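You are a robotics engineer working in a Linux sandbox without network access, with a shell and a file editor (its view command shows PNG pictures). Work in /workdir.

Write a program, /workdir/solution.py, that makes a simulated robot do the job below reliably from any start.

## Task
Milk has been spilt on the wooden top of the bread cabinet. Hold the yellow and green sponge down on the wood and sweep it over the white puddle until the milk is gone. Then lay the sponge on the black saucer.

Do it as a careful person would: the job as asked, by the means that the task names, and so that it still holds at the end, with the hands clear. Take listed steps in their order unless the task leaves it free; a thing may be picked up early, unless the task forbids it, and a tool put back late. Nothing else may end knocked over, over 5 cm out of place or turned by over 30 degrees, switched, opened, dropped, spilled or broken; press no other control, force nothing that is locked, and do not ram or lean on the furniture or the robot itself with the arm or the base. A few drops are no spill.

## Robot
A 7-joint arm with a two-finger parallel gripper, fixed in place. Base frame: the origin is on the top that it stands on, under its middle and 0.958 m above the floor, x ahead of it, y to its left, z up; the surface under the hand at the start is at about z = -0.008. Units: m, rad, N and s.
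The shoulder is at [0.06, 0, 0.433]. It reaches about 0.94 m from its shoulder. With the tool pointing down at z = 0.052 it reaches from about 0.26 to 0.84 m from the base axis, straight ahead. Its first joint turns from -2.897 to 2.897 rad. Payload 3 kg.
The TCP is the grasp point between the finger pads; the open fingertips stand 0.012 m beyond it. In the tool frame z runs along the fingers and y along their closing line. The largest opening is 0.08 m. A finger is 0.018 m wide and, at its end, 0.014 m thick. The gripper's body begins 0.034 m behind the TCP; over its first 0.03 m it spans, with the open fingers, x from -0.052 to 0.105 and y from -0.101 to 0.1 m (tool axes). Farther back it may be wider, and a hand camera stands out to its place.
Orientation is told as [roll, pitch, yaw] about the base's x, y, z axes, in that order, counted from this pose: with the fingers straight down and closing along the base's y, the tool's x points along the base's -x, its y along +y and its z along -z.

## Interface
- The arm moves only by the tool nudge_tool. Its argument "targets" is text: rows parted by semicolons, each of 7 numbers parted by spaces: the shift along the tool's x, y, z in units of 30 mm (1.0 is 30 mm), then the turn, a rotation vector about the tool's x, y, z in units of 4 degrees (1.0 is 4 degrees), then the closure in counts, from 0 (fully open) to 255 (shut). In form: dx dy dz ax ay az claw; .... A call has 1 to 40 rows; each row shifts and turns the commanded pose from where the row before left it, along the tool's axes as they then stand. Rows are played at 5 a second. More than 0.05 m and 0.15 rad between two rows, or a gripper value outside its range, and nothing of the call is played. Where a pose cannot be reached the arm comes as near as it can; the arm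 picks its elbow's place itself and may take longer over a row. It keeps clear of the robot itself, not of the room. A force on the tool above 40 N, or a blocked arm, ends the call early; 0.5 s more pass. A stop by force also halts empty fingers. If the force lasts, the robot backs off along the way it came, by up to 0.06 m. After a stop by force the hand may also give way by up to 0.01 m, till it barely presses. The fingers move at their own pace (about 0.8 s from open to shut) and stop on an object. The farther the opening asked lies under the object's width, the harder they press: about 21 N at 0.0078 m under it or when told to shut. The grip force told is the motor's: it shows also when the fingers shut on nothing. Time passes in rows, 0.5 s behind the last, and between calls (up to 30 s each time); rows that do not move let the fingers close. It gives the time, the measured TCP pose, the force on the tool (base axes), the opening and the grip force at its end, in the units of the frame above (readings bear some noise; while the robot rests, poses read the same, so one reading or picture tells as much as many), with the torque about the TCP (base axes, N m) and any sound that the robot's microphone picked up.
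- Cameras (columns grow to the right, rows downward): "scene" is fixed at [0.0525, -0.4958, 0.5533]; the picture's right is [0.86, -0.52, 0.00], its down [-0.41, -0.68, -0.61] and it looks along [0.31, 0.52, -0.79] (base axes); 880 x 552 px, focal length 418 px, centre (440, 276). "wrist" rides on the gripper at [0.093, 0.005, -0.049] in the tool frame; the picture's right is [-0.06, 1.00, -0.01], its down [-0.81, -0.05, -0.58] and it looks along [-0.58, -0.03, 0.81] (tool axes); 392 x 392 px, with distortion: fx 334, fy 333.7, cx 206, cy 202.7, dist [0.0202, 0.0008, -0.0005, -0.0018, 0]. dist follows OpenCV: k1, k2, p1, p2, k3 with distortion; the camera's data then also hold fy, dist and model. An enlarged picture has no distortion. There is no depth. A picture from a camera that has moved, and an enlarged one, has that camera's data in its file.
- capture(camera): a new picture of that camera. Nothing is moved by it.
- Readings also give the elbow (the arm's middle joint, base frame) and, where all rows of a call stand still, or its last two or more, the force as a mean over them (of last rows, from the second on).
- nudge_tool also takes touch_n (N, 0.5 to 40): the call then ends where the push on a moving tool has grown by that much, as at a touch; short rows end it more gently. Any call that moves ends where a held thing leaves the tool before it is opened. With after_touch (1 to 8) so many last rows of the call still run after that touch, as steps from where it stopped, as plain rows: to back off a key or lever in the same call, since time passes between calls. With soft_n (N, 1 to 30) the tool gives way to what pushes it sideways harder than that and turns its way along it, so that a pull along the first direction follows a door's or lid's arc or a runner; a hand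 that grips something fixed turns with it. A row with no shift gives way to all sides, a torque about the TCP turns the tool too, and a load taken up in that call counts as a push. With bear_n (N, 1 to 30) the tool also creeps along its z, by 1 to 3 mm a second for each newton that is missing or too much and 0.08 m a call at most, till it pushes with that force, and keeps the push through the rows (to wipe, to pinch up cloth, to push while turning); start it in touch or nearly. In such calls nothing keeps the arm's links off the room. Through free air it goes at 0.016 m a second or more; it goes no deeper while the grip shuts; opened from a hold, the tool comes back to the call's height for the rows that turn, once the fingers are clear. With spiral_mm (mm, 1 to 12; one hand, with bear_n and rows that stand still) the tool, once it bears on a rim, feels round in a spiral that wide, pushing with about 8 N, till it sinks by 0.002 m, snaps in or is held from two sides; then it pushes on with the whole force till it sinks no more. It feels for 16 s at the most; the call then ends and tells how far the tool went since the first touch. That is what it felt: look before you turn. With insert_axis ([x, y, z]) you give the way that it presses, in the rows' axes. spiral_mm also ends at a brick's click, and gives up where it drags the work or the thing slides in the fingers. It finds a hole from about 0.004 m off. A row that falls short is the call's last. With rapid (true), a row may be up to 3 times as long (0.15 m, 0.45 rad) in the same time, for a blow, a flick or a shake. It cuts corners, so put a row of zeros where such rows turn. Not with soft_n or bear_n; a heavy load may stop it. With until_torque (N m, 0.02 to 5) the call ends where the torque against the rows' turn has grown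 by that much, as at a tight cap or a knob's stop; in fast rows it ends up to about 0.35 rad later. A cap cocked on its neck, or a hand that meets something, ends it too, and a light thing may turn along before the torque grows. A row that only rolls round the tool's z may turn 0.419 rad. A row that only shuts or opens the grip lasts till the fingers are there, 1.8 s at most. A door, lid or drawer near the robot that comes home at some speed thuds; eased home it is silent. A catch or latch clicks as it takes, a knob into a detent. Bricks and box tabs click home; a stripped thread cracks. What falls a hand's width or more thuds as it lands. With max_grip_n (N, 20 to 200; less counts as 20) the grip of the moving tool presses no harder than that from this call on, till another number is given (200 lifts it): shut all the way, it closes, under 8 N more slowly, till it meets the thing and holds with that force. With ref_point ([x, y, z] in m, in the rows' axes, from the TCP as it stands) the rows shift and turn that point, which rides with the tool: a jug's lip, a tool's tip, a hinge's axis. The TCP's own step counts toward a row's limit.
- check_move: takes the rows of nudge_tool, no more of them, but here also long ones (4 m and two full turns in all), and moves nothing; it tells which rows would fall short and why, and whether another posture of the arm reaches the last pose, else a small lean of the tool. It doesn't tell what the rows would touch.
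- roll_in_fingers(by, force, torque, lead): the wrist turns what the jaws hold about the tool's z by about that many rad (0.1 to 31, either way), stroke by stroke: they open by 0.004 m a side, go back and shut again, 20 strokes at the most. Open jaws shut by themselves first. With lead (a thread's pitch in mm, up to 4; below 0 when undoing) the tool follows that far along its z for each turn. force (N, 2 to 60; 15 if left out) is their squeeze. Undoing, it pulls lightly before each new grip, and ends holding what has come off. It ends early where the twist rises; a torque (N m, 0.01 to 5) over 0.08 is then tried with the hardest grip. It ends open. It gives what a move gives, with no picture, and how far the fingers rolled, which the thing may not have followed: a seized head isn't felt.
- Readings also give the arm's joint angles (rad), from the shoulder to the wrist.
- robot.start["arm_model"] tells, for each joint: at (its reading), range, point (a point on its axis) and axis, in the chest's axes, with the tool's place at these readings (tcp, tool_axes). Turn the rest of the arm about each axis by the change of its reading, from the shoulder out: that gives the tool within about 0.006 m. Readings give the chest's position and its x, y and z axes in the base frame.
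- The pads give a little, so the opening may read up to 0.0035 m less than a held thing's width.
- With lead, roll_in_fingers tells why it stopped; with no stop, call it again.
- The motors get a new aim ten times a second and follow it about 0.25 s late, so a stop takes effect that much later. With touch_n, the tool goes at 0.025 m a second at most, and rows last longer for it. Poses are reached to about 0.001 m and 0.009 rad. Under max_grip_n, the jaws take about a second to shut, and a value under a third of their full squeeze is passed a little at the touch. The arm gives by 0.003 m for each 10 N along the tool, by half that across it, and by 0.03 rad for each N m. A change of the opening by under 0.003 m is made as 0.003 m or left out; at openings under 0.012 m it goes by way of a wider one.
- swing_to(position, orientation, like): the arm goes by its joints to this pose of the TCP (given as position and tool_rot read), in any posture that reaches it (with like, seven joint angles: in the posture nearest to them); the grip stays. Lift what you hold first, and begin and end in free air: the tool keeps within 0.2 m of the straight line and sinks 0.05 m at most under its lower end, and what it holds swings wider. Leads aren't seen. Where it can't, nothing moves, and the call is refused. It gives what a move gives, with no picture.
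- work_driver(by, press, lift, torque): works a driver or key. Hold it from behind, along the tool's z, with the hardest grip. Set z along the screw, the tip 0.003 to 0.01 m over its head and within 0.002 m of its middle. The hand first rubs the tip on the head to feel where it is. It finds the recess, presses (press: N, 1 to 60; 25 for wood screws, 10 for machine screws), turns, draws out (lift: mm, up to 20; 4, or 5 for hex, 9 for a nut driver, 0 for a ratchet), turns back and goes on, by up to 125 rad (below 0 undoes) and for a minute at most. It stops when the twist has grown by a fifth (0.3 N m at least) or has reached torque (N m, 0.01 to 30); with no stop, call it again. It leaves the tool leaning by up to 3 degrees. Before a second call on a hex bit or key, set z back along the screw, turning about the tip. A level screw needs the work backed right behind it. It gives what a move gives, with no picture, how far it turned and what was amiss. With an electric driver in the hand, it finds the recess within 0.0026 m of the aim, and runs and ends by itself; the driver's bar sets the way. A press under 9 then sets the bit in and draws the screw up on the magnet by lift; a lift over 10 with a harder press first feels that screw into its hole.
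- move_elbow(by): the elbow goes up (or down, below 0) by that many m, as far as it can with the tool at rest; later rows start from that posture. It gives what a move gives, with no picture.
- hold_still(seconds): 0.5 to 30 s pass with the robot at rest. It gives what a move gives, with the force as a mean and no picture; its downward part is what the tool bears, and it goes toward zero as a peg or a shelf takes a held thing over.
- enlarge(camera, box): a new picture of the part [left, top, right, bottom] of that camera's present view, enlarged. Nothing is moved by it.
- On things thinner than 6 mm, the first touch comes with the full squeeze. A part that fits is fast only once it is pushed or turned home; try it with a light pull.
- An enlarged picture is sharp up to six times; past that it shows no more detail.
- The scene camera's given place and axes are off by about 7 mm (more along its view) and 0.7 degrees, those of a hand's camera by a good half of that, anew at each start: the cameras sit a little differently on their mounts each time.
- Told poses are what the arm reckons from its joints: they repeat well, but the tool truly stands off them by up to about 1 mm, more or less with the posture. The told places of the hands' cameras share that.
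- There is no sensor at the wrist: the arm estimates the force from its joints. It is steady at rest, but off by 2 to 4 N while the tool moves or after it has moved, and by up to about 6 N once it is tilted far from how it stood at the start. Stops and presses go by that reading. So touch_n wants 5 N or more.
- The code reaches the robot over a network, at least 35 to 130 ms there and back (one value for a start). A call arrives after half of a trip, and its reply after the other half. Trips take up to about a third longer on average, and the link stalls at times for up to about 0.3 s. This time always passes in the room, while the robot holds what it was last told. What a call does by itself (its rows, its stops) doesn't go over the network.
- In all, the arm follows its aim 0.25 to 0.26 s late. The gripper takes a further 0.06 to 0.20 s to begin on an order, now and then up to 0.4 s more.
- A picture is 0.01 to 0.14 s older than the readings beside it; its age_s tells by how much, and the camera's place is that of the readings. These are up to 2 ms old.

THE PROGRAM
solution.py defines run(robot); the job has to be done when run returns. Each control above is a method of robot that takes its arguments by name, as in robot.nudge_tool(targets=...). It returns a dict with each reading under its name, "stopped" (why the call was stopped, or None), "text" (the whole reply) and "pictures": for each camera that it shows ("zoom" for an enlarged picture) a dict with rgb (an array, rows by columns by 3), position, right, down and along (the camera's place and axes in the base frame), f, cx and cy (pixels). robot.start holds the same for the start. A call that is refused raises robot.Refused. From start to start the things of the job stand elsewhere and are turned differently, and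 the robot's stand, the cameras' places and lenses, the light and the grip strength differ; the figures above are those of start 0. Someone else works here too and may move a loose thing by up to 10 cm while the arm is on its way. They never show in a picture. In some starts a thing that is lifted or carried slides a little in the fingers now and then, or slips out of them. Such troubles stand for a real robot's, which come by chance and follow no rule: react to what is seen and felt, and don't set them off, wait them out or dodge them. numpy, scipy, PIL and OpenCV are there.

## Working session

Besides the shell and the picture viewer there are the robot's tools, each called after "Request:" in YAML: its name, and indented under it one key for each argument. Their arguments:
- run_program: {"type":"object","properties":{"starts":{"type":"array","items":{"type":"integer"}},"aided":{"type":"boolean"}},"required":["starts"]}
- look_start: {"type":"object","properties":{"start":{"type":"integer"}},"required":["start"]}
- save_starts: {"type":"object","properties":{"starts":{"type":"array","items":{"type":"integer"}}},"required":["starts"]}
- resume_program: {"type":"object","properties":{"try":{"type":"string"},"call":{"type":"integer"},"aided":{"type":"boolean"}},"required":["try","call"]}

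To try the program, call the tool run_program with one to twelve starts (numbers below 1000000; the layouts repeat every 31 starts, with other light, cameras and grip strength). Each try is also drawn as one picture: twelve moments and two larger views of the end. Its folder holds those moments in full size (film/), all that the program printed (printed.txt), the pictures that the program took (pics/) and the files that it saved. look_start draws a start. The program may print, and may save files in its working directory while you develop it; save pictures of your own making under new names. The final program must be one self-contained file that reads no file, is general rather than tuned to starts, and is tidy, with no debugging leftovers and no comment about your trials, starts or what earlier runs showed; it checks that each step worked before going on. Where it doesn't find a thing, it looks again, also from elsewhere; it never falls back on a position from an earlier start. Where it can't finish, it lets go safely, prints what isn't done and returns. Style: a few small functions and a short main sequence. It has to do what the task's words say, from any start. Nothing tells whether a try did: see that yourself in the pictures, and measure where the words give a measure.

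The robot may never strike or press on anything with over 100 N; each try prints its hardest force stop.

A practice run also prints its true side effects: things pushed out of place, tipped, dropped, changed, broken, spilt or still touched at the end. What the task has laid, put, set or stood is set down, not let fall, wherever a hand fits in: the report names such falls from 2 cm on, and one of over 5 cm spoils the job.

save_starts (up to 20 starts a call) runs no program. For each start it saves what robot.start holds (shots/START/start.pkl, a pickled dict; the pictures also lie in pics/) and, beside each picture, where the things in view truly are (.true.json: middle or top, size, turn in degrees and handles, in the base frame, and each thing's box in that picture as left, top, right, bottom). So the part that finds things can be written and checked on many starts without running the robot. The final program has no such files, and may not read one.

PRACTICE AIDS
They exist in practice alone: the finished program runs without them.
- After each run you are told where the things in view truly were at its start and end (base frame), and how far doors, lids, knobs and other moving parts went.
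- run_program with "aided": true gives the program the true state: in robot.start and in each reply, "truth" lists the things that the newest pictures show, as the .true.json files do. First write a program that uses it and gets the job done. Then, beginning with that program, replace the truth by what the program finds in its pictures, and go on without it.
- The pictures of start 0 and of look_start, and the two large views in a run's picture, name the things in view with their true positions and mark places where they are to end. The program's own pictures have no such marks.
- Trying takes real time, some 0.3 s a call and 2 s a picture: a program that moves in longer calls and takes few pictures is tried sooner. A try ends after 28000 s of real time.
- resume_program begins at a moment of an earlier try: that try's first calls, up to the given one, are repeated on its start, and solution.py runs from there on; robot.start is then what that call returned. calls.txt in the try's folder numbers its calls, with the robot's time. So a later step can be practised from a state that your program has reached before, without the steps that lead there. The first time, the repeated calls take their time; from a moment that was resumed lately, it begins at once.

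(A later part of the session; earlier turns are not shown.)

```bash
cd /workdir && cat dev/p2_plan.py
```

```text
# ---------------------------------------------------------------- planning
# A stance is (azimuth, radius, z, spin, lean): the TCP's place about the shoulder's axis, the hand's
# turn about its fingers (0: camera toward the robot) and its lean away from the robot.

STANCE_SCALE = np.array([0.4, 1, 1, 0.12, 0.25])


def stance_at(place, z, yaw, lean=0.0):
    """The stance with the TCP over a place and the camera facing along yaw. All may be arrays."""
    out = np.asarray(place) - SHOULDER[:2]
    azimuth = np.arctan2(out[..., 1], out[..., 0])
    spin = wrap(yaw - azimuth - np.mean(SPIN_RANGE)) + np.mean(SPIN_RANGE)
    return np.stack(np.broadcast_arrays(azimuth, length(out), z, spin, lean), -1)


def poses(stances):
    """TCP positions and tool axes of an (n, 5) array of stances."""
    azimuth, radius, z, spin, lean = stances.T
    axes = Rotation.from_euler("ZYZ", np.c_[azimuth, lean, spin]).as_matrix() @ DOWN
    return np.c_[SHOULDER[:2] + radius[:, None] * heading(azimuth), z], axes


HAND_BALLS = np.vstack([grid([-0.032, 0.012], np.linspace(-0.081, 0.081, 5), [-0.054, -0.1], [0.02]),
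                        [[0.09, 0, -0.056, 0.022]], grid([0], [0], [-0.13, -0.19, -0.245], [0.048])])
FINGER_BALLS = grid([0], [-0.047, 0, 0.047], [-0.005], [0.022])


def arm_shape(stances):
    """Elbow, wrist and the forearm's direction in the arm's upright plane, as radius + i z from the shoulder."""
    _, radius, z, _, lean = stances.T
    wrist = radius + 1j * (z - SHOULDER[2]) + (1j * WRIST_BACK - WRIST_ASIDE) * np.exp(-1j * lean)
    span = np.clip(np.abs(wrist), 0.1, 0.719)
    at_shoulder = np.arccos((UPPER_ARM ** 2 + span ** 2 - FOREARM ** 2) / (2 * UPPER_ARM * span))
    elbow = UPPER_ARM * np.exp(1j * (np.angle(wrist) + at_shoulder))
    return elbow, wrist, np.exp(1j * (np.angle(elbow - wrist) - FOREARM_CRANK))


def upright_joints(stance):
    """The joint angles that hold a stance with elbow and wrist in the arm's upright plane."""
    elbow, _, forearm = arm_shape(stance)
    shoulder, tilt = np.pi / 2 - np.angle(elbow) - UPPER_ARM_CRANK, np.angle(forearm / 1j)
    return np.array([stance[0], shoulder, 0, np.pi - shoulder - tilt, 0, tilt + stance[4], -stance[3]])


def arm_balls(stances):
    """Centres and radii of balls that cover hand, arm and fingers, and how far the joints are in range."""
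    azimuth, _, _, spin, lean = stances.T
    elbow, wrist, forearm = arm_shape(stances)
    span, wrist_bend = np.abs(wrist), np.angle(forearm / 1j) + lean
    in_range = np.min([span - 0.22, 0.7 - span, 0.2 * (wrist_bend + 0.55),
                       0.2 * (spin - SPIN_RANGE[0]), 0.2 * (SPIN_RANGE[1] - spin)], 0)
    links = [(wrist, 0), (wrist, 0.078), (wrist + 0.22 * forearm, 0), (wrist + 0.31 * forearm, 0),
             (elbow, -0.06), (elbow, 0.06)]
    arm = [SHOULDER + np.c_[point.real[:, None] * heading(azimuth) + aside * heading(azimuth + np.pi / 2), point.imag]
           for point, aside in links]
    tcp, axes = poses(stances)
    hand, fingers = (tcp[:, None] + balls[:, :3] @ axes.transpose(0, 2, 1) for balls in (HAND_BALLS, FINGER_BALLS))
    radii = np.r_[HAND_BALLS[:, 3], [0.056] * len(links), FINGER_BALLS[:, 3]]
    return np.hstack([hand, np.stack(arm, 1), fingers]), radii, in_range


class Room:
    """What is known of the surroundings, and how much room a stance has in them."""

    def __init__(self):
        self.table = 0.0
        self.sponge = self.saucer = self.puddle = None
        self.walls = []
        self.clutter = np.empty((0, 2))

    def note_wall(self, picture, inside):
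        foot = find_wall_foot(picture, self.table, inside)
        if len(foot):
            middle = foot.mean(0)
            normal = np.linalg.svd(foot - middle, full_matrices=False)[2][1]
            doubt = 0.002 + 0.03 * length(np.r_[middle, 0] - picture.eye)
            self.walls.append((len(foot), normal * np.sign(normal @ middle), middle, doubt))

    def note_clutter(self, picture):
        cells = np.unique(np.round(find_clutter(picture, self.table), 2), axis=0)
        cells = cells[np.abs(length(cells - SHOULDER[:2]) - 0.65) < 0.27]
        for thing, radius in ((self.sponge, 0.08), (self.saucer, 0.11)):
            if thing is not None:
                cells = cells[length(cells - thing[:2]) > radius]
        crowded = cKDTree(cells).query_ball_point(cells, 0.05, return_length=True) >= 12
        self.clutter = np.unique(np.vstack([self.clutter, cells[crowded]]), axis=0)

    def wall(self):
        """Normal and safe distance of the wall: its direction by the longest sighting, its place by the surest."""
        normal = max(self.walls, key=lambda wall: wall[0])[1]
        _, _, middle, doubt = min((wall for wall in self.walls if wall[1] @ normal > 0.99), key=lambda wall: wall[3])
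        return normal, middle @ normal + WALL_GAP - doubt

    def clearance(self, stances):
        """Spare room to the wall, the top and the robot itself, and spare room to loose clutter."""
        flat = stances.reshape(-1, 5)
        centres, radii, in_range = arm_balls(flat)
        outside = np.abs(centres - PLATE.mean(0)) - np.ptp(PLATE, axis=0) / 2
        column = length(centres[..., :2] - SHOULDER[:2]) - np.interp(centres[..., 2], [0.17, 0.24], [0.09, 0.068])
        over_wood = centres[..., 2] - self.table - 0.005
        over_wood[:, -len(FINGER_BALLS):] = np.inf
        gaps = [length(np.maximum(outside, 0)) + np.minimum(outside.max(-1), 0) - 0.003,
                np.maximum(column, centres[..., 2] - 0.52), length(centres[..., :2] - POLE) - 0.045, over_wood]
        if self.walls:
            normal, distance = self.wall()
            gaps.append(distance - centres[..., :2] @ normal)
        firm = np.minimum((np.min(gaps, 0) - radii).min(1), in_range)
        loose = np.ones(len(flat))
        low = flat[:, 2] < CLUTTER_HEIGHT + 0.06
        if len(self.clutter) and low.any():
            centres = np.hstack([centres[low, :21:2], poses(flat[low])[0][:, None] + [0, 0, 0.03]])
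            aside = cKDTree(self.clutter).query(centres[..., :2], distance_upper_bound=0.12)[0]
            gap = np.maximum(np.minimum(aside, 0.12), centres[..., 2] - self.table - CLUTTER_HEIGHT)
            loose[low] = (gap - np.r_[radii[:21:2], 0.052]).min(1)
        return firm.reshape(stances.shape[:-1]), loose.reshape(stances.shape[:-1])

    def ranked(self, options, costs, count=10):
        """Some unlike options, each a series of stances, that have room; the cheapest and roomiest come first."""
        if not len(options):
            return []
        firm, loose = (room.min(1) for room in self.clearance(options))
        costs = costs + 40 * np.maximum(0.02 - firm, 0) + 40 * np.maximum(0.03 - loose, 0)
        left = (firm > 0) & (np.abs(np.diff(options[..., 3])) < 1).all(1)
        chosen = []
        while left.any() and len(chosen) < count:
            chosen.append(options[left][costs[left].argmin()])
            left &= length((options - chosen[-1]) * STANCE_SCALE).max(1) > 0.003 * len(chosen)
        return chosen

    def route(self, start, goal, berth, random):
        """A short, clear path of stances, bent by two waypoints to keep that berth where it can, or None."""
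        low = [-2.8, 0.2, self.table + 0.07, SPIN_RANGE[0], -0.1]
        high = [2.8, max(0.5, start[1], goal[1]), 0.32, SPIN_RANGE[1], 0.5]
        bends = np.linspace(start, goal, 4)[1:3]
        for spread in (0, 1, 1, 0.6, 0.4, 0.25, 0.15):
            noise = random.normal(size=(150 if spread else 1, 2, 5)) * [0.4, 0.07, 0.06, 1.0, 0.15] * spread
            noise[0] = 0
            first, second = np.clip(bends + noise, low, high).transpose(1, 0, 2)
            paths = np.hstack([np.linspace(a, b, 16, axis=1) for a, b in ((start, first), (first, second), (second, goal))])
            steps = length(np.diff(paths, axis=1) * STANCE_SCALE)
            firm, loose = self.clearance(paths)
            cramped = (np.maximum(berth - firm, 0) / 0.007) ** 2 + (np.maximum(0.02 - loose, 0) / 0.015) ** 2
            best = ((steps * (1 + cramped[:, 1:])).sum(1) + 0.03 * cramped.max(1)).argmin()
            bends = np.array([first[best], second[best]])
            if not cramped[best].any():
                break
        allowed = np.minimum(firm[best, 0] + 0.1 * np.r_[0, steps[best].cumsum()], 0) - 0.004
        print('   route', start, goal, 'firm %.3f %.3f %.3f loose %.3f' % (firm[best, 0], firm[best].min(), firm[best, -1], loose[best].min()), (firm[best] > allowed).all())  #DBG
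        return paths[best] if (firm[best] > allowed).all() else None


# ---------------------------------------------------------------- moving

class Arm:
    """The robot, moved by stances."""

    def __init__(self, robot):
        self.robot, self.now = robot, robot.start
        self.room = Room()
        self.gap = OPEN
        self.overhang = 0.0  # how far the held sponge's middle lies beyond the TCP, away from the camera
        self.random = np.random.default_rng(0)
        tcp, axes = tool_pose(self.now)
        camera = self.now["pictures"]["wrist"]
        self.eye = (camera["position"] - tcp) @ axes
        self.eye_axes = np.array([camera["right"], camera["down"], camera["along"]]) @ axes
        self.picture_top = -camera["cy"] / camera["f"]
        self.inside = np.array([self.now["pictures"]["scene"]["position"][:2], tcp[:2]])

    @property
    def stance(self):
        tcp, axes = tool_pose(self.now)
        azimuth = stance_at(tcp[:2], 0, 0)[0]
        turn = Rotation.from_euler("z", -azimuth).as_matrix() @ axes @ DOWN
        return stance_at(tcp[:2], tcp[2], azimuth + np.arctan2(*turn[1, :2]), np.arctan2(turn[0, 2], turn[2, 2]))

    @property
    def height(self):
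        return self.now["position"][2] - self.room.table

    @property
    def holding(self):
        return self.gap == GRIP_GAP and (self.now["grip_force"] > SLACK or self.now["finger_gap"] > GRIP_GAP + 0.004)

    @property
    def horizon(self):
        """Where the held sponge begins in the wrist picture, in focal lengths below its centre."""
        edge = self.eye_axes @ ([SQUEEZED_LENGTH / 2 + 0.003 - self.overhang, 0, GRIP_HEIGHT] - self.eye)
        return edge[1] / edge[2] if self.holding else np.inf

    def check_grip(self):
        """Close a slack grip again; the sponge is lost if the fingers then hold nothing."""
        if self.gap == GRIP_GAP and self.now["grip_force"] <= SLACK:
            self.set_gap(GRIP_GAP)
            print('regrip')  #DBG
            if not self.holding:
                raise Dropped

    def look(self, name):
        """A new picture. The wrist's also tells where a held sponge has slid to in the fingers."""
        camera = self.robot.capture(camera=name)["pictures"][name]
        picture = Picture(camera, self.now, name == "wrist")
        if picture.on_hand and self.holding:
            self.overhang = np.clip(find_overhang(picture, self.now) or self.overhang, -0.015, 0.03)
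            picture = Picture(camera, self.now, True, self.horizon)
            print('   held', self.overhang)  #DBG
        import json; open('looks.txt', 'a').write(json.dumps([name, list(map(float, camera['position'])), {k: self.now[k] for k in ('position', 'tool_rot', 'joint angles', 'elbow', 'finger_gap')}, float(self.horizon), float(self.room.table)], default=list) + '\n')  #DBG
        return picture

    def rows(self, path, step):
        """Rows that lead from the present pose through the path's stances, each about a step long."""
        path = np.vstack([self.stance, path])
        change = np.abs(np.diff(path, axis=0))
        shift = length(np.c_[change[:, 0] * np.maximum(path[1:, 1], path[:-1, 1]), change[:, 1:3]])
        turn = np.hypot(np.maximum(np.abs(np.diff(path[:, 0] + path[:, 3])), change[:, 3]), change[:, 4])
        progress = np.r_[0, (np.maximum(shift, turn / 3.2) / step + 1e-9).cumsum()]
        ticks = np.linspace(0, progress[-1], int(progress[-1]) + 2)
        tcp, axes = poses(np.array([np.interp(ticks, progress, column) for column in path.T]).T)
        tcp[0], axes[0] = tool_pose(self.now)
        shifts = np.einsum("ni,nij->nj", np.diff(tcp, axis=0), axes[:-1]) / 0.03
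        turns = Rotation.from_matrix(axes[:-1].transpose(0, 2, 1) @ axes[1:]).as_rotvec(degrees=True) / 4
        claw = 255 * (1 - self.gap / OPEN)
        rows = []
        for row in np.c_[shifts, turns]:
            parts = int(max(length(row[:3]) / 1.6, length(row[3:]) / 2.1)) + 1
            rows += [" ".join(f"{value:.4f}" for value in (*row / parts, claw))] * parts
        return rows

    def follow(self, path, step=0.035, **feel):
        """Move through the stances; True if nothing stopped the arm or held it short."""
        rows = self.rows(path, step)
        for first in range(0, len(rows), 40):
            self.now = self.robot.nudge_tool(targets="; ".join(rows[first:first + 40]), **feel)
            n = self.now; print('  t%.0f' % n['clock'], len(rows), feel, self.stance, 'F', n['ft_force'], 'g', n['finger_gap'], n['grip_force'], 'q', np.round(n['joint angles'], 1), (n['stopped'] or '')[:160], [l for l in n['text'].split('\n') if 'out of reach' in l])  #DBG
            if self.now["stopped"] or "out of reach" in self.now["text"]:
                return False
        return True

    def can_follow(self, path):
        step = 0.035
        while len(rows := self.rows(path, step)) > 40:
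            step *= 1.2
        text = self.robot.check_move(targets="; ".join(rows))["text"]
        if "fall short" in text: print('   check', len(rows), text[-170:])  #DBG
        return "fall short" not in text

    def straighten(self):
        """Bring a wrist that has wandered back into the upright plane, for which the paths are planned."""
        joints = upright_joints(self.stance)
        if np.abs(joints - self.now["joint angles"])[[4, 6]].max() > 0.25:
            with contextlib.suppress(self.robot.Refused):
                self.now = self.robot.swing_to(position=self.now["position"], orientation=self.now["tool_rot"],
                                               like=joints.tolist())
            print('   straighten t%.0f' % self.now['clock'], joints, self.now['joint angles'], self.now['stopped'])  #DBG

    def travel(self, path):
        """Follow a path through free air, in legs of limited spin; True on arrival."""
        step, feel = 0.025 if self.holding else 0.035, {} if self.room.walls else {"touch_n": 12}
        spun = np.r_[0, np.abs(np.diff(path[:, 3])).cumsum()]
        cuts = np.linspace(0, spun[-1], int(spun[-1] / 1.2) + 2)[1:-1]
        for leg in np.split(path, np.searchsorted(spun, cuts)):
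            self.straighten()
            if not self.follow(leg, step, **feel):
                return False
        return True

    def approach(self, options, costs):
        """Travel to the first stance of the best option that can be done whole; gives that option or None."""
        self.check_grip()
        for failures, option in enumerate(self.room.ranked(options, costs)):
            path = self.room.route(self.stance, option[0], 0.015 + 0.015 * (failures % 3), self.random)
            arrived = path is not None and self.can_follow(np.vstack([path, option])) and self.travel(path)
            self.check_grip()
            if arrived:
                return option
        print('   no approach', len(options), len(self.room.ranked(options, costs)))  #DBG
        return None

    def rise_to(self, height, step=0.015, **feel):
        stance = self.stance
        stance[2] = self.room.table + height
        return self.follow(stance, step, **feel)

    def set_gap(self, gap):
        self.gap = gap
        self.now = self.robot.nudge_tool(targets="; ".join([f"0 0 0 0 0 0 {255 * (1 - gap / OPEN):.1f}"] * 3))
        self.now = self.robot.hold_still(seconds=0.5)
        print('  gap', gap, self.now['finger_gap'], self.now['grip_force'], self.now['ft_force'])  #DBG

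    def view(self, place, distance, shunned=(), spin=None):
        """A wrist picture of a place from about that distance and spin, and away from the shunned viewpoints."""
        count, spin = 2000, self.stance[3] if spin is None else spin
        yaw, lean = self.random.uniform(-np.pi, np.pi, count), self.random.uniform(-0.3, 0.5, count).clip(0)
        miss = self.random.normal(size=(count, 3)) * [0.07, 0.05, 0.2]
        row = (self.picture_top + self.horizon) / 2 + 0.4 * miss[:, 1] if self.holding else miss[:, 1]
        sight = np.c_[miss[:, 0], row, np.ones(count)] @ self.eye_axes
        seen_at = self.eye + sight * distance * np.exp(miss[:, 2:])
        tcp = target = np.r_[place, self.room.table + 0.01]
        for _ in range(4):
            axes = poses(stance_at(tcp[..., :2], tcp[..., 2], yaw, lean))[1]
            tcp = target - np.einsum("nij,nj->ni", axes, seen_at)
        stances = stance_at(tcp[:, :2], tcp[:, 2], yaw, lean)
        costs = length(miss * [3, 4, 3]) + lean + 0.4 * np.abs(stances[:, 3] - spin)
        costs += 10 * np.maximum(stances[:, 1] - 0.48, 0)
        for eye in shunned:
            costs += 3 * np.maximum(1 - length(tcp + axes @ self.eye - eye) / (0.7 * distance), 0)
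        high = tcp[:, 2] > self.room.table + 0.065
        self.approach(stances[high, None], costs[high])
        picture = self.look("wrist")
        self.room.note_wall(picture, self.inside)
        if self.room.walls: print('   wall', *self.room.wall(), len(self.room.walls))  #DBG
        return picture
```

```bash
cd /workdir && cat dev/p3_task.py
```

```text
# ---------------------------------------------------------------- the job

WIPING, LAYING = "wiping up the milk", "laying the sponge on the saucer"
FINDERS = {"sponge": find_sponge, "saucer": find_saucer, "puddle": find_puddle}


def middle(thing):
    return thing.mean(0) if thing.ndim == 2 else thing[:2]


def glance(arm):
    """Note the wall and the things' rough places from the pictures of the start."""
    room = arm.room
    for name in ("scene", "wrist"):
        picture = Picture(arm.now["pictures"][name], arm.now, name == "wrist")
        room.note_wall(picture, arm.inside)
        for thing, find in FINDERS.items():
            if getattr(room, thing) is None:
                setattr(room, thing, find(picture, room.table, rough=True))


def hints(arm, name):
    """Places where a thing may lie: its last one, then what both cameras show as the hand looks round."""
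    room, find = arm.room, FINDERS[name]
    last = getattr(room, name)
    azimuths = np.radians([0, -30, -60, -90, 30, 60, 90, 120, -120])
    spots = [SHOULDER[:2] + radius * heading(azimuth) for radius in (0.36, 0.55) for azimuth in azimuths]
    if room.walls:
        normal, distance = room.wall()
        spots = [spot for spot in spots if spot @ normal < distance]
    if last is not None:
        yield last
        spots.insert(0, middle(last))
    for spot in spots:
        yield find(arm.look("scene"), room.table, rough=True)
        yield find(arm.view(spot, 0.3 if arm.holding else 0.38), room.table, rough=True)


def locate(arm, name, distance):
    """Find a thing, and give the wrist picture from that distance that confirms it where it was expected."""
    room, find, failed = arm.room, FINDERS[name], []
    for place in (middle(hint) for hint in hints(arm, name) if hint is not None):
        tries = 2
        while len(eyes := [eye for spot, eye in failed if length(spot - place) < 0.04]) < tries and len(failed) < 24:
            picture = arm.view(place, distance, eyes)
            found = find(picture, room.table)
            print('locate', name, place, '->', None if found is None else (middle(found) if name == 'puddle' else found), np.hstack(DBG['saucer']) if name == 'saucer' else '')  #DBG
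            if found is not None and length(middle(found) - place) < 0.05:
                setattr(room, name, found)
                return picture
            failed.append((place, picture.eye))
            found = find(picture, room.table, rough=True)
            if found is not None and length(middle(found) - place) < 0.15:
                place, tries = middle(found), 6
    raise Unfinished(f"the {name} was not found")


def measure_wall(arm):
    """Look at the wall's foot behind the things from close by, as the hand may have to work near it."""
    room, eyes = arm.room, []
    place = (2 * room.saucer + middle(room.puddle)) / 3
    while room.walls and len(eyes) < 2 and min(doubt for *_, doubt in room.walls) > 0.015:
        normal, distance = room.wall()
        foot = place + (distance - 0.04 - place @ normal) * normal
        eyes.append(arm.view(foot, 0.28, eyes, stance_at(foot, 0, np.arctan2(*normal[::-1]))[3]).eye)
        print('measured', distance, room.wall()[1], min(doubt for *_, doubt in room.walls))  #DBG


def on_saucer(room, sponge):
    return length(sponge[:2] - room.saucer) < SAUCER_RADIUS + 0.02


def grasps(room, sponge):
    """Ways down to a sponge, with the fingers across its width, and their costs.

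    The fingers go a little to the camera's side of the middle, so that the sponge hides less of its view.
    """
    flip, twist, slide, lean = grid([0, np.pi], [0, -0.08, 0.08], [0, 0.006, 0.012], [0, 0.06, 0.12]).T
    yaw = sponge[2] + flip + twist
    place = sponge[:2] - slide[:, None] * heading(yaw)
    options = np.stack([stance_at(place, room.table + height, yaw, lean) for height in (HOVER, 0.035, FINGERTIP)], 1)
    costs = 4 * np.abs(twist) + 40 * np.abs(slide - 0.006) + 5 * lean
    across = 0.048 * heading(yaw + np.pi / 2)
    free = np.minimum(length(place + across - room.saucer), length(place - across - room.saucer)) > SAUCER_RADIUS + 0.01
    free |= on_saucer(room, sponge)
    return options[free], costs[free]


def slides(room):
    """Tracks (x, y, direction) that take the sponge past the saucer to where it can be grasped, with their costs."""
    inward = np.arctan2(*(middle(room.puddle) - room.sponge[:2])[::-1])
    shifts = [[0, 0], *grid([0.03, 0.05], [-1.1, -0.55, 0, 0.55, 1.1]), *grid([0.08, 0.11, 0.15], [-0.35, 0, 0.35])]
    for (far, bearing), turn in itertools.product(shifts, np.linspace(-1.2, 1.2, 9)):
        track = room.sponge[:3] + np.linspace(0, [*far * heading(inward + bearing), turn], 5)
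        to_saucer = length(track[:, :2] - room.saucer)
        taking, _ = grasps(room, track[-1])
        if (far or abs(turn) > 0.5) and len(taking) and to_saucer.min() >= min(to_saucer[0], SAUCER_RADIUS + 0.06):
            spare = room.clearance(taking)[0].min(1).max()
            yield track, 5 * far + 0.6 * abs(turn) + 150 * max(0.025 - spare, 0)


def pinches(room, track):
    """Ways to hold an edge of the sponge along a track, one finger beside it and one in its top, and their costs."""
    side, flip, twist, lean = grid(np.arange(4) * np.pi / 2, [-1, 1], [0, -0.25, 0.25], np.arange(0, 0.75, 0.1)).T
    outward = track[:, 2:] + side
    reach = np.where(np.cos(2 * side) > 0, SPONGE_LENGTH, SPONGE_WIDTH) / 2 - 0.004
    places = track[:, None, :2] + reach[:, None] * heading(outward)
    stances = stance_at(places, room.table + PULL_HEIGHT, outward + twist + flip * np.pi / 2, lean).swapaxes(0, 1)
    options = np.hstack([stances[:, :1] + grid([0], [0], [0.025, -0.022], [0], [0]), stances])
    dip = np.sin(lean) * np.cos(outward[0] + twist - stances[:, 0, 0])  # of the outer finger below the inner one
    usable = (dip > -0.1) & (dip < 0.4)
    return options[usable], (lean + 2 * np.abs(twist) + 3 * np.abs(dip - 0.12))[usable]


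def pull_sponge(arm):
    """Pinch the sponge by an edge and draw it low over the wood to where the hand has room to take it."""
    room = arm.room
    ways = [(options, costs + cost) for track, cost in slides(room) for options, costs in [pinches(room, track)]]
    path = arm.approach(*map(np.concatenate, zip(*ways))) if ways else None
    if path is None:
        raise Unfinished("the hand has no room at the sponge")
    print('drag', path[2], path[-1])  #DBG
    arm.set_gap(0.036)
    if not arm.rise_to(0.01, 0.003, touch_n=12):
        arm.set_gap(0.008)
        path[:, 2] = arm.now["position"][2] + 0.02
        arm.follow(path[2:], 0.01)
        arm.look('wrist')  #DBG
        arm.rise_to(arm.height - 0.008)
    arm.set_gap(0.036)
    free_hand(arm)
    (start, end), (before, after) = poses(path[[2, -1]])
    room.sponge[:2] = (end + after @ before.T @ np.r_[room.sponge[:2] - start[:2], 0])[:2]


def tip_sponge(arm):
    """Push a sponge that stands on its side over with one finger, toward the open wood."""
    room = arm.room
    place, way = room.sponge[:2], heading(room.sponge[2] + np.pi / 2)
    way *= np.copysign(1, way @ (middle(room.puddle) - place))
    flip, lean = grid([0, np.pi], [0, 0.15, 0.3, 0.45]).T
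    options = np.stack([stance_at(place + far * way, room.table + height, room.sponge[2] + flip, lean)
                        for far, height in ((0, 0.09), (0, HOVER), (0.06, HOVER))], 1)
    path = arm.approach(options, 4 * lean + 0.2 * np.abs(options[:, 0, 3] - arm.stance[3]))
    if path is None:
        raise Unfinished("the hand has no room at the sponge")
    print('topple', room.sponge)  #DBG
    arm.follow(path[1:], 0.005, touch_n=10)
    room.sponge[:2] += 0.045 * way


def hover_over_sponge(arm):
    """Line the open hand up over the sponge, correcting by the wrist picture; False if it isn't under it."""
    room = arm.room
    for _ in range(3):
        if room.sponge[3] < SPONGE_WIDTH:
            tip_sponge(arm)
            return False
        options, costs = grasps(room, room.sponge)
        if arm.approach(options, costs + 0.2 * np.abs(options[:, 0, 3] - arm.stance[3])) is None:
            pull_sponge(arm)
            return False
        picture, base = arm.look("wrist"), room.table + SAUCER_FLOOR * on_saucer(room, room.sponge)
        found = find_sponge(picture, base)
        print('hover', found)  #DBG
        if found is None:
            face = room.sponge[:2] + grid([-0.025, 0, 0.025], [-0.02, 0, 0.02]) @ frame(room.sponge[2])
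            return picture.shows(picture.lime > 0.2, face, base + SPONGE_HEIGHT - 0.004)
        change, room.sponge = found - room.sponge, found
        along, across = np.abs(frame(found[2]) @ change[:2])
        if along < 0.01 and across < 0.004 and abs(wrap(change[2], np.pi)) < 0.07 and not change[3]:
            return True
    return False


def free_hand(arm):
    if arm.height < HOVER - 0.005:
        arm.rise_to(HOVER + 0.015)
    if arm.gap < OPEN:
        arm.set_gap(OPEN)


def pick_up_sponge(arm):
    """Straddle the sponge, feel for the wood with the fingertips and grip just above it."""
    room = arm.room
    for _ in range(8):
        free_hand(arm)
        locate(arm, "sponge", 0.19)
        if not hover_over_sponge(arm):
            continue
        if arm.rise_to(0.034, 0.004, touch_n=9):
            arm.rise_to(-0.015, 0.0012, touch_n=9)
        print('touch', arm.height, arm.now['wrist_torque'])  #DBG
        tcp, axes = tool_pose(arm.now)
        if not on_saucer(room, room.sponge):
            if abs(tcp[2] - FINGERTIP) > TABLE_DOUBT:
                continue
            room.table = tcp[2] - FINGERTIP
        arm.overhang = (tcp[:2] - room.sponge[:2]) @ axes[:2, 0]
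        arm.rise_to(max(GRIP_HEIGHT, arm.height + 0.005))
        arm.set_gap(GRIP_GAP)
        arm.rise_to(HOVER)
        arm.check_grip()
        arm.look("wrist")
        print('overhang', arm.overhang, arm.horizon)  #DBG
        return
    raise Unfinished("the sponge could not be picked up")


def sweeps(arm, milk, yaw, lean, shift):
    """Lanes, side by side, along which the sponge's long edge passes over all the milk and back."""
    local = milk @ frame(yaw).T
    centre, half = (local.max(0) + local.min(0)) / 2, np.ptp(local, axis=0) / 2
    aside, stroke = max(half[0] - 0.025, 0.01), max(half[1] + 0.003, 0.04)
    corners = grid([0, -aside, aside], [-stroke, 0, stroke, 0, -stroke]) + [shift - arm.overhang, 0]
    return stance_at((centre + corners) @ frame(yaw), arm.room.table + GRIP_HEIGHT, yaw, lean)


def wipe(arm, milk):
    """Hold the sponge down on the wood and sweep it over the milk."""
    ways = grid(np.radians(np.arange(0, 360, 10)), [0, 0.05, 0.1, 0.15], [0, -0.015, 0.015])
    options = np.array([sweeps(arm, milk, *way) for way in ways])
    spin = options[:, 0, 3]
    costs = 0.2 * np.abs(spin) + 0.15 * np.abs(spin - arm.stance[3]) + np.abs(ways) @ [0, 10, 80]
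    track = poses(options.reshape(-1, 5))[0].reshape(len(ways), -1, 3)[..., :2]
    costs += 40 * np.maximum(SAUCER_RADIUS + 0.06 - length(track - arm.room.saucer).min(1), 0)
    path = arm.approach(np.hstack([options[:, :1] + [0, 0, HOVER - GRIP_HEIGHT, 0, 0], options]), costs)
    if path is None:
        raise Unfinished("the hand has no room at the milk")
    print('wipe', path[1], np.array([c.min() for c in arm.room.clearance(path)]))  #DBG
    arm.rise_to(GRIP_HEIGHT + 0.012)
    arm.check_grip()
    if arm.rise_to(0.004, 0.002, touch_n=5):
        raise Unfinished("no wood was felt under the sponge")
    for lane in np.split(path[1:], 3) * 2:
        lane[:, 2] = arm.now["position"][2]
        if not (arm.holding and arm.follow(lane, 0.012, bear_n=WIPE_FORCE)):
            break
    arm.rise_to(HOVER)
    arm.check_grip()


def milk_left(arm):
    """The puddle's places that look clean from none of a few viewpoints; glare shifts between them."""
    doubtful, eyes = arm.room.puddle, []
    while len(doubtful) and len(eyes) < 4:
        picture = arm.view(middle(doubtful), 0.23, eyes)
        doubtful = doubtful[~looks_clean(picture, arm.room.table, doubtful)]
        eyes.append(picture.eye)
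        print('doubtful', len(doubtful))  #DBG
    return doubtful


def carry_over(arm, centre):
    """Bring the held sponge over a place, as level and as near to it as there is room for; True on arrival."""
    offsets = np.vstack([[0, 0], grid([0.008, 0.016], np.radians(np.arange(0, 360, 45)))])
    yaw, lean, index = grid(np.radians(np.arange(0, 360, 15)), np.linspace(0, 0.7, 11), range(len(offsets))).T
    off, bearing = offsets[index.astype(int)].T
    place = centre + off[:, None] * heading(bearing) - arm.overhang * heading(yaw)
    stances = np.stack([stance_at(place, arm.room.table + height, yaw, lean)
                        for height in (0.13, HOVER + 0.005, 0.028 + 0.025 * lean)], 1)
    costs = 4 * lean + 50 * off + 0.2 * np.abs(stances[:, 0, 3] - arm.stance[3])
    return any(arm.approach(options, costs) is not None for options in (stances, stances[:, 1:]))


def let_go(arm):
    """Lower the sponge until it rests, open the hand and lift it away."""
    arm.rise_to(HOVER + 0.005, 0.005, touch_n=9)
    arm.check_grip()
    arm.rise_to(FINGERTIP + 0.004, 0.002, touch_n=5)
    arm.check_grip()
    arm.set_gap(LOOSE_GAP)
    arm.rise_to(arm.height + 0.008)
    arm.set_gap(OPEN)
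    arm.rise_to(HOVER + 0.015)


def lay_on_saucer(arm):
    """Lay the held sponge on the saucer; True if it is then seen lying there."""
    room = arm.room
    for _ in range(3):
        locate(arm, "saucer", 0.27)
        if not carry_over(arm, room.saucer):
            raise Unfinished("the hand has no room at the saucer")
        below = find_saucer(arm.look("wrist"), room.table, rough=True)
        print('over', below, DBG['saucer'][0])  #DBG
        if below is not None and length(below - room.saucer) < 0.015:
            break
        print('moved')  #DBG
    let_go(arm)
    picture = locate(arm, "saucer", 0.22)
    room.sponge = find_sponge(picture, room.table + SAUCER_FLOOR, rough=True)
    print('laid', room.sponge, room.saucer)  #DBG
    return room.sponge is not None and length(room.sponge[:2] - room.saucer) < 0.028


def withdraw(arm):
    """Set down what is still held, and lift the hand well clear of the things."""
    room = arm.room
    with contextlib.suppress(Dropped):
        if arm.holding:
            if not carry_over(arm, room.saucer):
                carry_over(arm, middle(room.puddle))
            let_go(arm)
    free_hand(arm)
    shifts = grid([0, -0.2, 0.2], [0, -0.05, 0.05, 0.1], [0, -0.04], [0], [0])
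    options = arm.stance + [0, 0, 0.2 - arm.height, 0, 0] + shifts
    arm.approach(options[:, None], length(shifts * STANCE_SCALE))


def do_job(arm, to_do):
    """Work through the steps, striking each off once it is seen to be done."""
    room = arm.room
    glance(arm)
    room.note_clutter(locate(arm, "puddle", 0.36))
    print('clutter', len(arm.room.clutter), cKDTree(arm.room.clutter).query(middle(arm.room.puddle))[0])  #DBG
    locate(arm, "saucer", 0.28)
    measure_wall(arm)
    milk, wipes = room.puddle, 0
    for _ in range(16):
        try:
            arm.check_grip()
            if not arm.holding:
                pick_up_sponge(arm)
            if len(milk) and wipes < 5:
                wipe(arm, milk)
                milk, wipes = milk_left(arm), wipes + 1
                if not len(milk):
                    to_do.remove(WIPING)
            elif lay_on_saucer(arm):
                to_do.remove(LAYING)
                return
        except Dropped:
            print('dropped', arm.now['position'])  #DBG
            room.sponge[:2] = arm.now["position"][:2]
            free_hand(arm)


def run(robot):
    np.set_printoptions(precision=3, suppress=True, linewidth=200)  #DBG
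    arm, to_do = Arm(robot), [WIPING, LAYING]
    try:
        do_job(arm, to_do)
    except (Unfinished, robot.Refused) as trouble:
        print(f"Stopped: {trouble}.")
    with contextlib.suppress(robot.Refused):
        withdraw(arm)
    print(f"Not done: {' and '.join(to_do)}." if to_do else "Done: the milk is gone and the sponge lies on the saucer.")
```

Request:
run_program:
  starts: [79,80,74,109,105,1,110,111,95,96,101,103]

```text
start 79: the program ran to its end; ended at 148 s after 90 calls; force stops 0; side effects: none; picture: runs/031_start79/film.png
truly, at the start (base frame, m): sponge middle [0.015, -0.216, 0.01]; saucer middle [0.223, 0.153, 0.005], turned -55.0 degrees; bread roll middle [0.594, -0.5, 0.021]
truly, at the end (base frame, m): sponge middle [0.216, 0.157, 0.023]; saucer middle [0.226, 0.158, 0.005], turned -55.0 degrees
truly, parts that move: utensil drawer slides from 0 (shut) to 340 (open) mm: 0 at the start, 0 to 0 on the way, 0 at the end; order pad drawer slides from 0 (shut) to 340 (open) mm: 0 at the start, 0 to 0 on the way, 0 at the end

start 80: the program ran to its end; ended at 109 s after 65 calls; force stops 0; side effects: none; picture: runs/031_start80/film.png
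truly, at the start (base frame, m): sponge middle [0.206, 0.223, 0.01]; saucer middle [0.392, 0.332, 0.004], turned -93.0 degrees
truly, at the end (base frame, m): sponge middle [0.393, 0.326, 0.021]; saucer middle [0.392, 0.332, 0.004], turned -93.0 degrees
truly, parts that move: order pad drawer slides from 0 (shut) to 340 (open) mm: 0 at the start, 0 to 0 on the way, 0 at the end

start 74: the program ran to its end; ended at 123 s after 78 calls; force stops 0; side effects: none; picture: runs/031_start74/film.png
truly, at the start (base frame, m): sponge middle [0.022, -0.195, 0.015]; saucer middle [0.44, 0.009, 0.01], turned 16.0 degrees
truly, at the end (base frame, m): sponge middle [0.445, 0.009, 0.027]; saucer middle [0.44, 0.009, 0.01], turned 16.0 degrees
truly, parts that move: utensil drawer slides from 0 (shut) to 340 (open) mm: 0 at the start, 0 to 0 on the way, 0 at the end

start 109: the program ran to its end; ended at 173 s after 117 calls; force stops 0; side effects: none; picture: runs/031_start109/film.png
truly, at the start (base frame, m): sponge middle [0.037, -0.191, 0.015]; saucer middle [0.304, -0.111, 0.009], turned 56.0 degrees
truly, at the end (base frame, m): sponge middle [0.302, -0.11, 0.026]; saucer middle [0.304, -0.111, 0.009], turned 56.0 degrees

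start 105: the program ran to its end; ended at 125 s after 82 calls; force stops 0; side effects: none; picture: runs/031_start105/film.png
truly, at the start (base frame, m): sponge middle [0.022, -0.195, 0.015]; saucer middle [0.44, 0.009, 0.01], turned 16.0 degrees
truly, at the end (base frame, m): sponge middle [0.443, 0.013, 0.027]; saucer middle [0.44, 0.009, 0.01], turned 16.0 degrees
truly, parts that move: utensil drawer slides from 0 (shut) to 340 (open) mm: 0 at the start, 0 to 0 on the way, 0 at the end; order pad drawer slides from 0 (shut) to 340 (open) mm: 0 at the start, 0 to 0 on the way, 0 at the end

start 1: the program ran to its end; ended at 152 s after 84 calls; force stops 0; side effects: none; picture: runs/031_start1/film.png
truly, at the start (base frame, m): sponge middle [0.231, 0.205, 0.006]; saucer middle [0.361, 0.172, 0.001], turned 168.0 degrees
truly, at the end (base frame, m): sponge middle [0.366, 0.171, 0.018]; saucer middle [0.361, 0.172, 0.001], turned 168.0 degrees

start 110: the program ran to its end; ended at 158 s after 105 calls; force stops 0; side effects: none; picture: runs/031_start110/film.png
truly, at the start (base frame, m): sponge middle [0.015, -0.216, 0.01]; saucer middle [0.223, 0.153, 0.005], turned -55.0 degrees; bread roll middle [0.594, -0.5, 0.021]; roll basket middle [0.654, -0.5, 0.029], turned 0.0 degrees
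truly, at the end (base frame, m): sponge middle [0.224, 0.148, 0.021]; saucer middle [0.223, 0.153, 0.005], turned -55.0 degrees
truly, parts that move: utensil drawer slides from 0 (shut) to 340 (open) mm: 0 at the start, 0 to 0 on the way, 0 at the end; order pad drawer slides from 0 (shut) to 340 (open) mm: 0 at the start, 0 to 0 on the way, 0 at the end

start 111: the program ran to its end; ended at 104 s after 66 calls; force stops 0; side effects: none; picture: runs/031_start111/film.png
truly, at the start (base frame, m): sponge middle [0.206, 0.223, 0.01]; saucer middle [0.392, 0.332, 0.004], turned -93.0 degrees; bread roll middle [0.878, 0.228, 0.021]; roll basket middle [0.924, 0.189, 0.028], turned -40.0 degrees
truly, at the end (base frame, m): sponge middle [0.389, 0.334, 0.02]; saucer middle [0.392, 0.332, 0.004], turned -93.0 degrees
truly, parts that move: utensil drawer slides from 0 (shut) to 340 (open) mm: 0 at the start, 0 to 0 on the way, 0 at the end; order pad drawer slides from 0 (shut) to 340 (open) mm: 0 at the start, 0 to 0 on the way, 0 at the end

start 95: the program ran to its end; ended at 124 s after 83 calls; force stops 0; side effects: none; picture: runs/031_start95/film.png
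truly, at the start (base frame, m): sponge middle [0.044, 0.294, 0.009]; saucer middle [0.304, 0.137, 0.004], turned -20.0 degrees
truly, at the end (base frame, m): sponge middle [0.305, 0.137, 0.02]; saucer middle [0.304, 0.137, 0.004], turned -20.0 degrees

start 96: the program ran to its end; ended at 96 s after 62 calls; force stops 0; side effects: none; picture: runs/031_start96/film.png
truly, at the start (base frame, m): sponge middle [0.261, 0.113, 0.012]; saucer middle [0.213, 0.273, 0.006], turned 150.0 degrees
truly, at the end (base frame, m): sponge middle [0.213, 0.27, 0.023]; saucer middle [0.213, 0.273, 0.006], turned 150.0 degrees

start 101: the program ran to its end; ended at 106 s after 66 calls; force stops 0; side effects: none; picture: runs/031_start101/film.png
truly, at the start (base frame, m): sponge middle [0.28, 0.054, 0.007]; saucer middle [0.145, 0.316, 0.002], turned 131.0 degrees; bread roll middle [0.631, 0.194, 0.019]; roll basket middle [0.687, 0.174, 0.026], turned -20.0 degrees; bread roll middle [0.739, 0.155, 0.019]
truly, at the end (base frame, m): sponge middle [0.14, 0.318, 0.019]; saucer middle [0.145, 0.316, 0.002], turned 131.0 degrees
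truly, parts that move: utensil drawer slides from 0 (shut) to 340 (open) mm: 0 at the start, 0 to 0 on the way, 0 at the end

start 103: the program ran to its end; ended at 87 s after 54 calls; force stops 0; side effects: none; picture: runs/031_start103/film.png
truly, at the start (base frame, m): sponge middle [0.261, -0.133, 0.015]; saucer middle [0.334, 0.21, 0.01], turned -3.0 degrees; bread roll middle [0.769, -0.301, 0.026]; roll basket middle [0.779, -0.361, 0.034], turned -80.0 degrees
truly, at the end (base frame, m): sponge middle [0.332, 0.209, 0.026]; saucer middle [0.334, 0.21, 0.01], turned -3.0 degrees
truly, parts that move: utensil drawer slides from 0 (shut) to 340 (open) mm: 38.7 at the start, 38.7 to 38.7 on the way, 38.7 at the end; order pad drawer slides from 0 (shut) to 340 (open) mm: 0 at the start, 0 to 0 on the way, 0 at the end
```

```bash
cd /workdir && python3 dev/sum.py 031; python3 dev/drags.py 031; for d in runs/031_*; do echo $d; cat $d/printed.txt | tail -3; done
```

```text
1 pu sa(0.92) sp NOAP DRAG sp h h T2 o12 W(l0.05 f0.022 c0.068) d0 sa(0.88) sa(0.87)
74 pu sa(0.88) sp NOAP DRAG sp h T11 o4 W(l0. f0.052 c0.068) d0 sa(0.81) sa(0.84)
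79 pu sa(0.86) wall(0.421>0.429,0.012) sp NOAP DRAG sp h h T8 LEFT o5 W(l0. f0.052 c1.) d0 sa(0.75) sa(0.78)
80 pu sa(0.90) sp h h T6 o10 W(l0. f0.052 c1.) d0 sa(0.86) sa(0.91)
95 pu! pu! nr nr nr nr nr nr nr nr nr nr NOAP pu! nr nr nr nr nr nr nr nr nr nr NOAP pu! pu sa(0.83) sp h T6 o3 W(l0.1 f0.016 c1.) FORCE d674 d0 sa(0.84) sa(0.80)
96 pu! pu sa(0.90) wall(0.316>0.314,0.011) sp h T11 o2 W(l0. f0.052 c0.068) d0 sa(0.89) sa(0.80)
101 pu sa(0.84) wall(0.460>0.487,0.012) sp h h T5 o13 W(l0. f0.052 c0.039) d0 sa(0.88) sa(0.88)
103 pu sa(0.89) sp h T12 o-2 W(l0. f0.052 c0.067) d0 sa(0.88) sa(0.85)
105 pu sa(0.91) sp NOAP DRAG sp h h T14 o5 W(l0. f0.052 c0.068) d0 sa(0.89) sa(0.89)
109 pu sa(0.86) sp NOAP DRAG LEFT sp sp NOAP DRAG LEFT sp h T14 o2 W(l0. f0.052 c0.068) d0 sa!(0.15) sa(0.85) MOVED sa(0.85) MOVED sa(0.86) MOVED sa(0.88)
110 pu sa(0.80) wall(0.420>0.428,0.012) sp NOAP DRAG sp h h T8 o4 W(l0. f0.052 c0.068) d43 d43 d0 sa(0.66) MOVED sa(0.65) MOVED sa(0.59) MOVED sa(0.85)
111 pu sa(0.88) sp h h T6 o13 W(l0. f0.052 c0.068) d0 sa(0.86) sa(0.84)
031_start1    lean 0.20 spin  2.36 twist -0.00 | way-az -1.36 way-long  0.99 | plan 46 turn -1.20 | got  11 side  -4 turn -1.23 w [0.06]| z 20 8.9 Fxy 1.9 Fz -0.3
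031_start105  lean 0.30 spin  3.43 twist -0.25 | way-az  1.30 way-long -0.81 | plan 120 turn  0.30 | got 118 side  -4 turn  0.13 w [0.06]| z 28 12.6 Fxy 2.5 Fz 3.4
031_start109  lean 0.40 spin  2.92 twist -0.00 | way-az -0.37 way-long  1.42 | plan 80 turn  0.00 | got  -0 side  -6 turn -0.01 w [0.06]| z 30 7.9 Fxy 2.4 Fz 0.3
031_start109  lean 0.40 spin  2.94 twist  0.00 | way-az -0.32 way-long  1.45 | plan 80 turn  0.00 | got  57 side  -7 turn -0.08 w [0.06]| z 29 7.9 Fxy 0.8 Fz 0.3
031_start110  lean 0.10 spin -1.09 twist  0.00 | way-az  0.40 way-long -0.08 | plan 50 turn -0.00 | got  52 side  11 turn  0.01 w [0.06]| z 24 11.7 Fxy 1.1 Fz 0.9
031_start74   lean 0.30 spin  3.43 twist -0.25 | way-az  1.36 way-long -0.74 | plan 110 turn -0.00 | got 116 side  -2 turn -0.08 w [0.06]| z 28 10.0 Fxy 1.7 Fz 0.5
031_start79   lean 0.10 spin -1.08 twist  0.00 | way-az  0.40 way-long -0.09 | plan 50 turn  0.00 | got  53 side   8 turn  0.05 w [0.06]| z 24 8.4 Fxy 1.7 Fz 0.7
runs/031_start1
runs/031_start101
runs/031_start103
runs/031_start105
runs/031_start109
runs/031_start110
runs/031_start111
runs/031_start74
runs/031_start79
runs/031_start80
runs/031_start95
runs/031_start96
```

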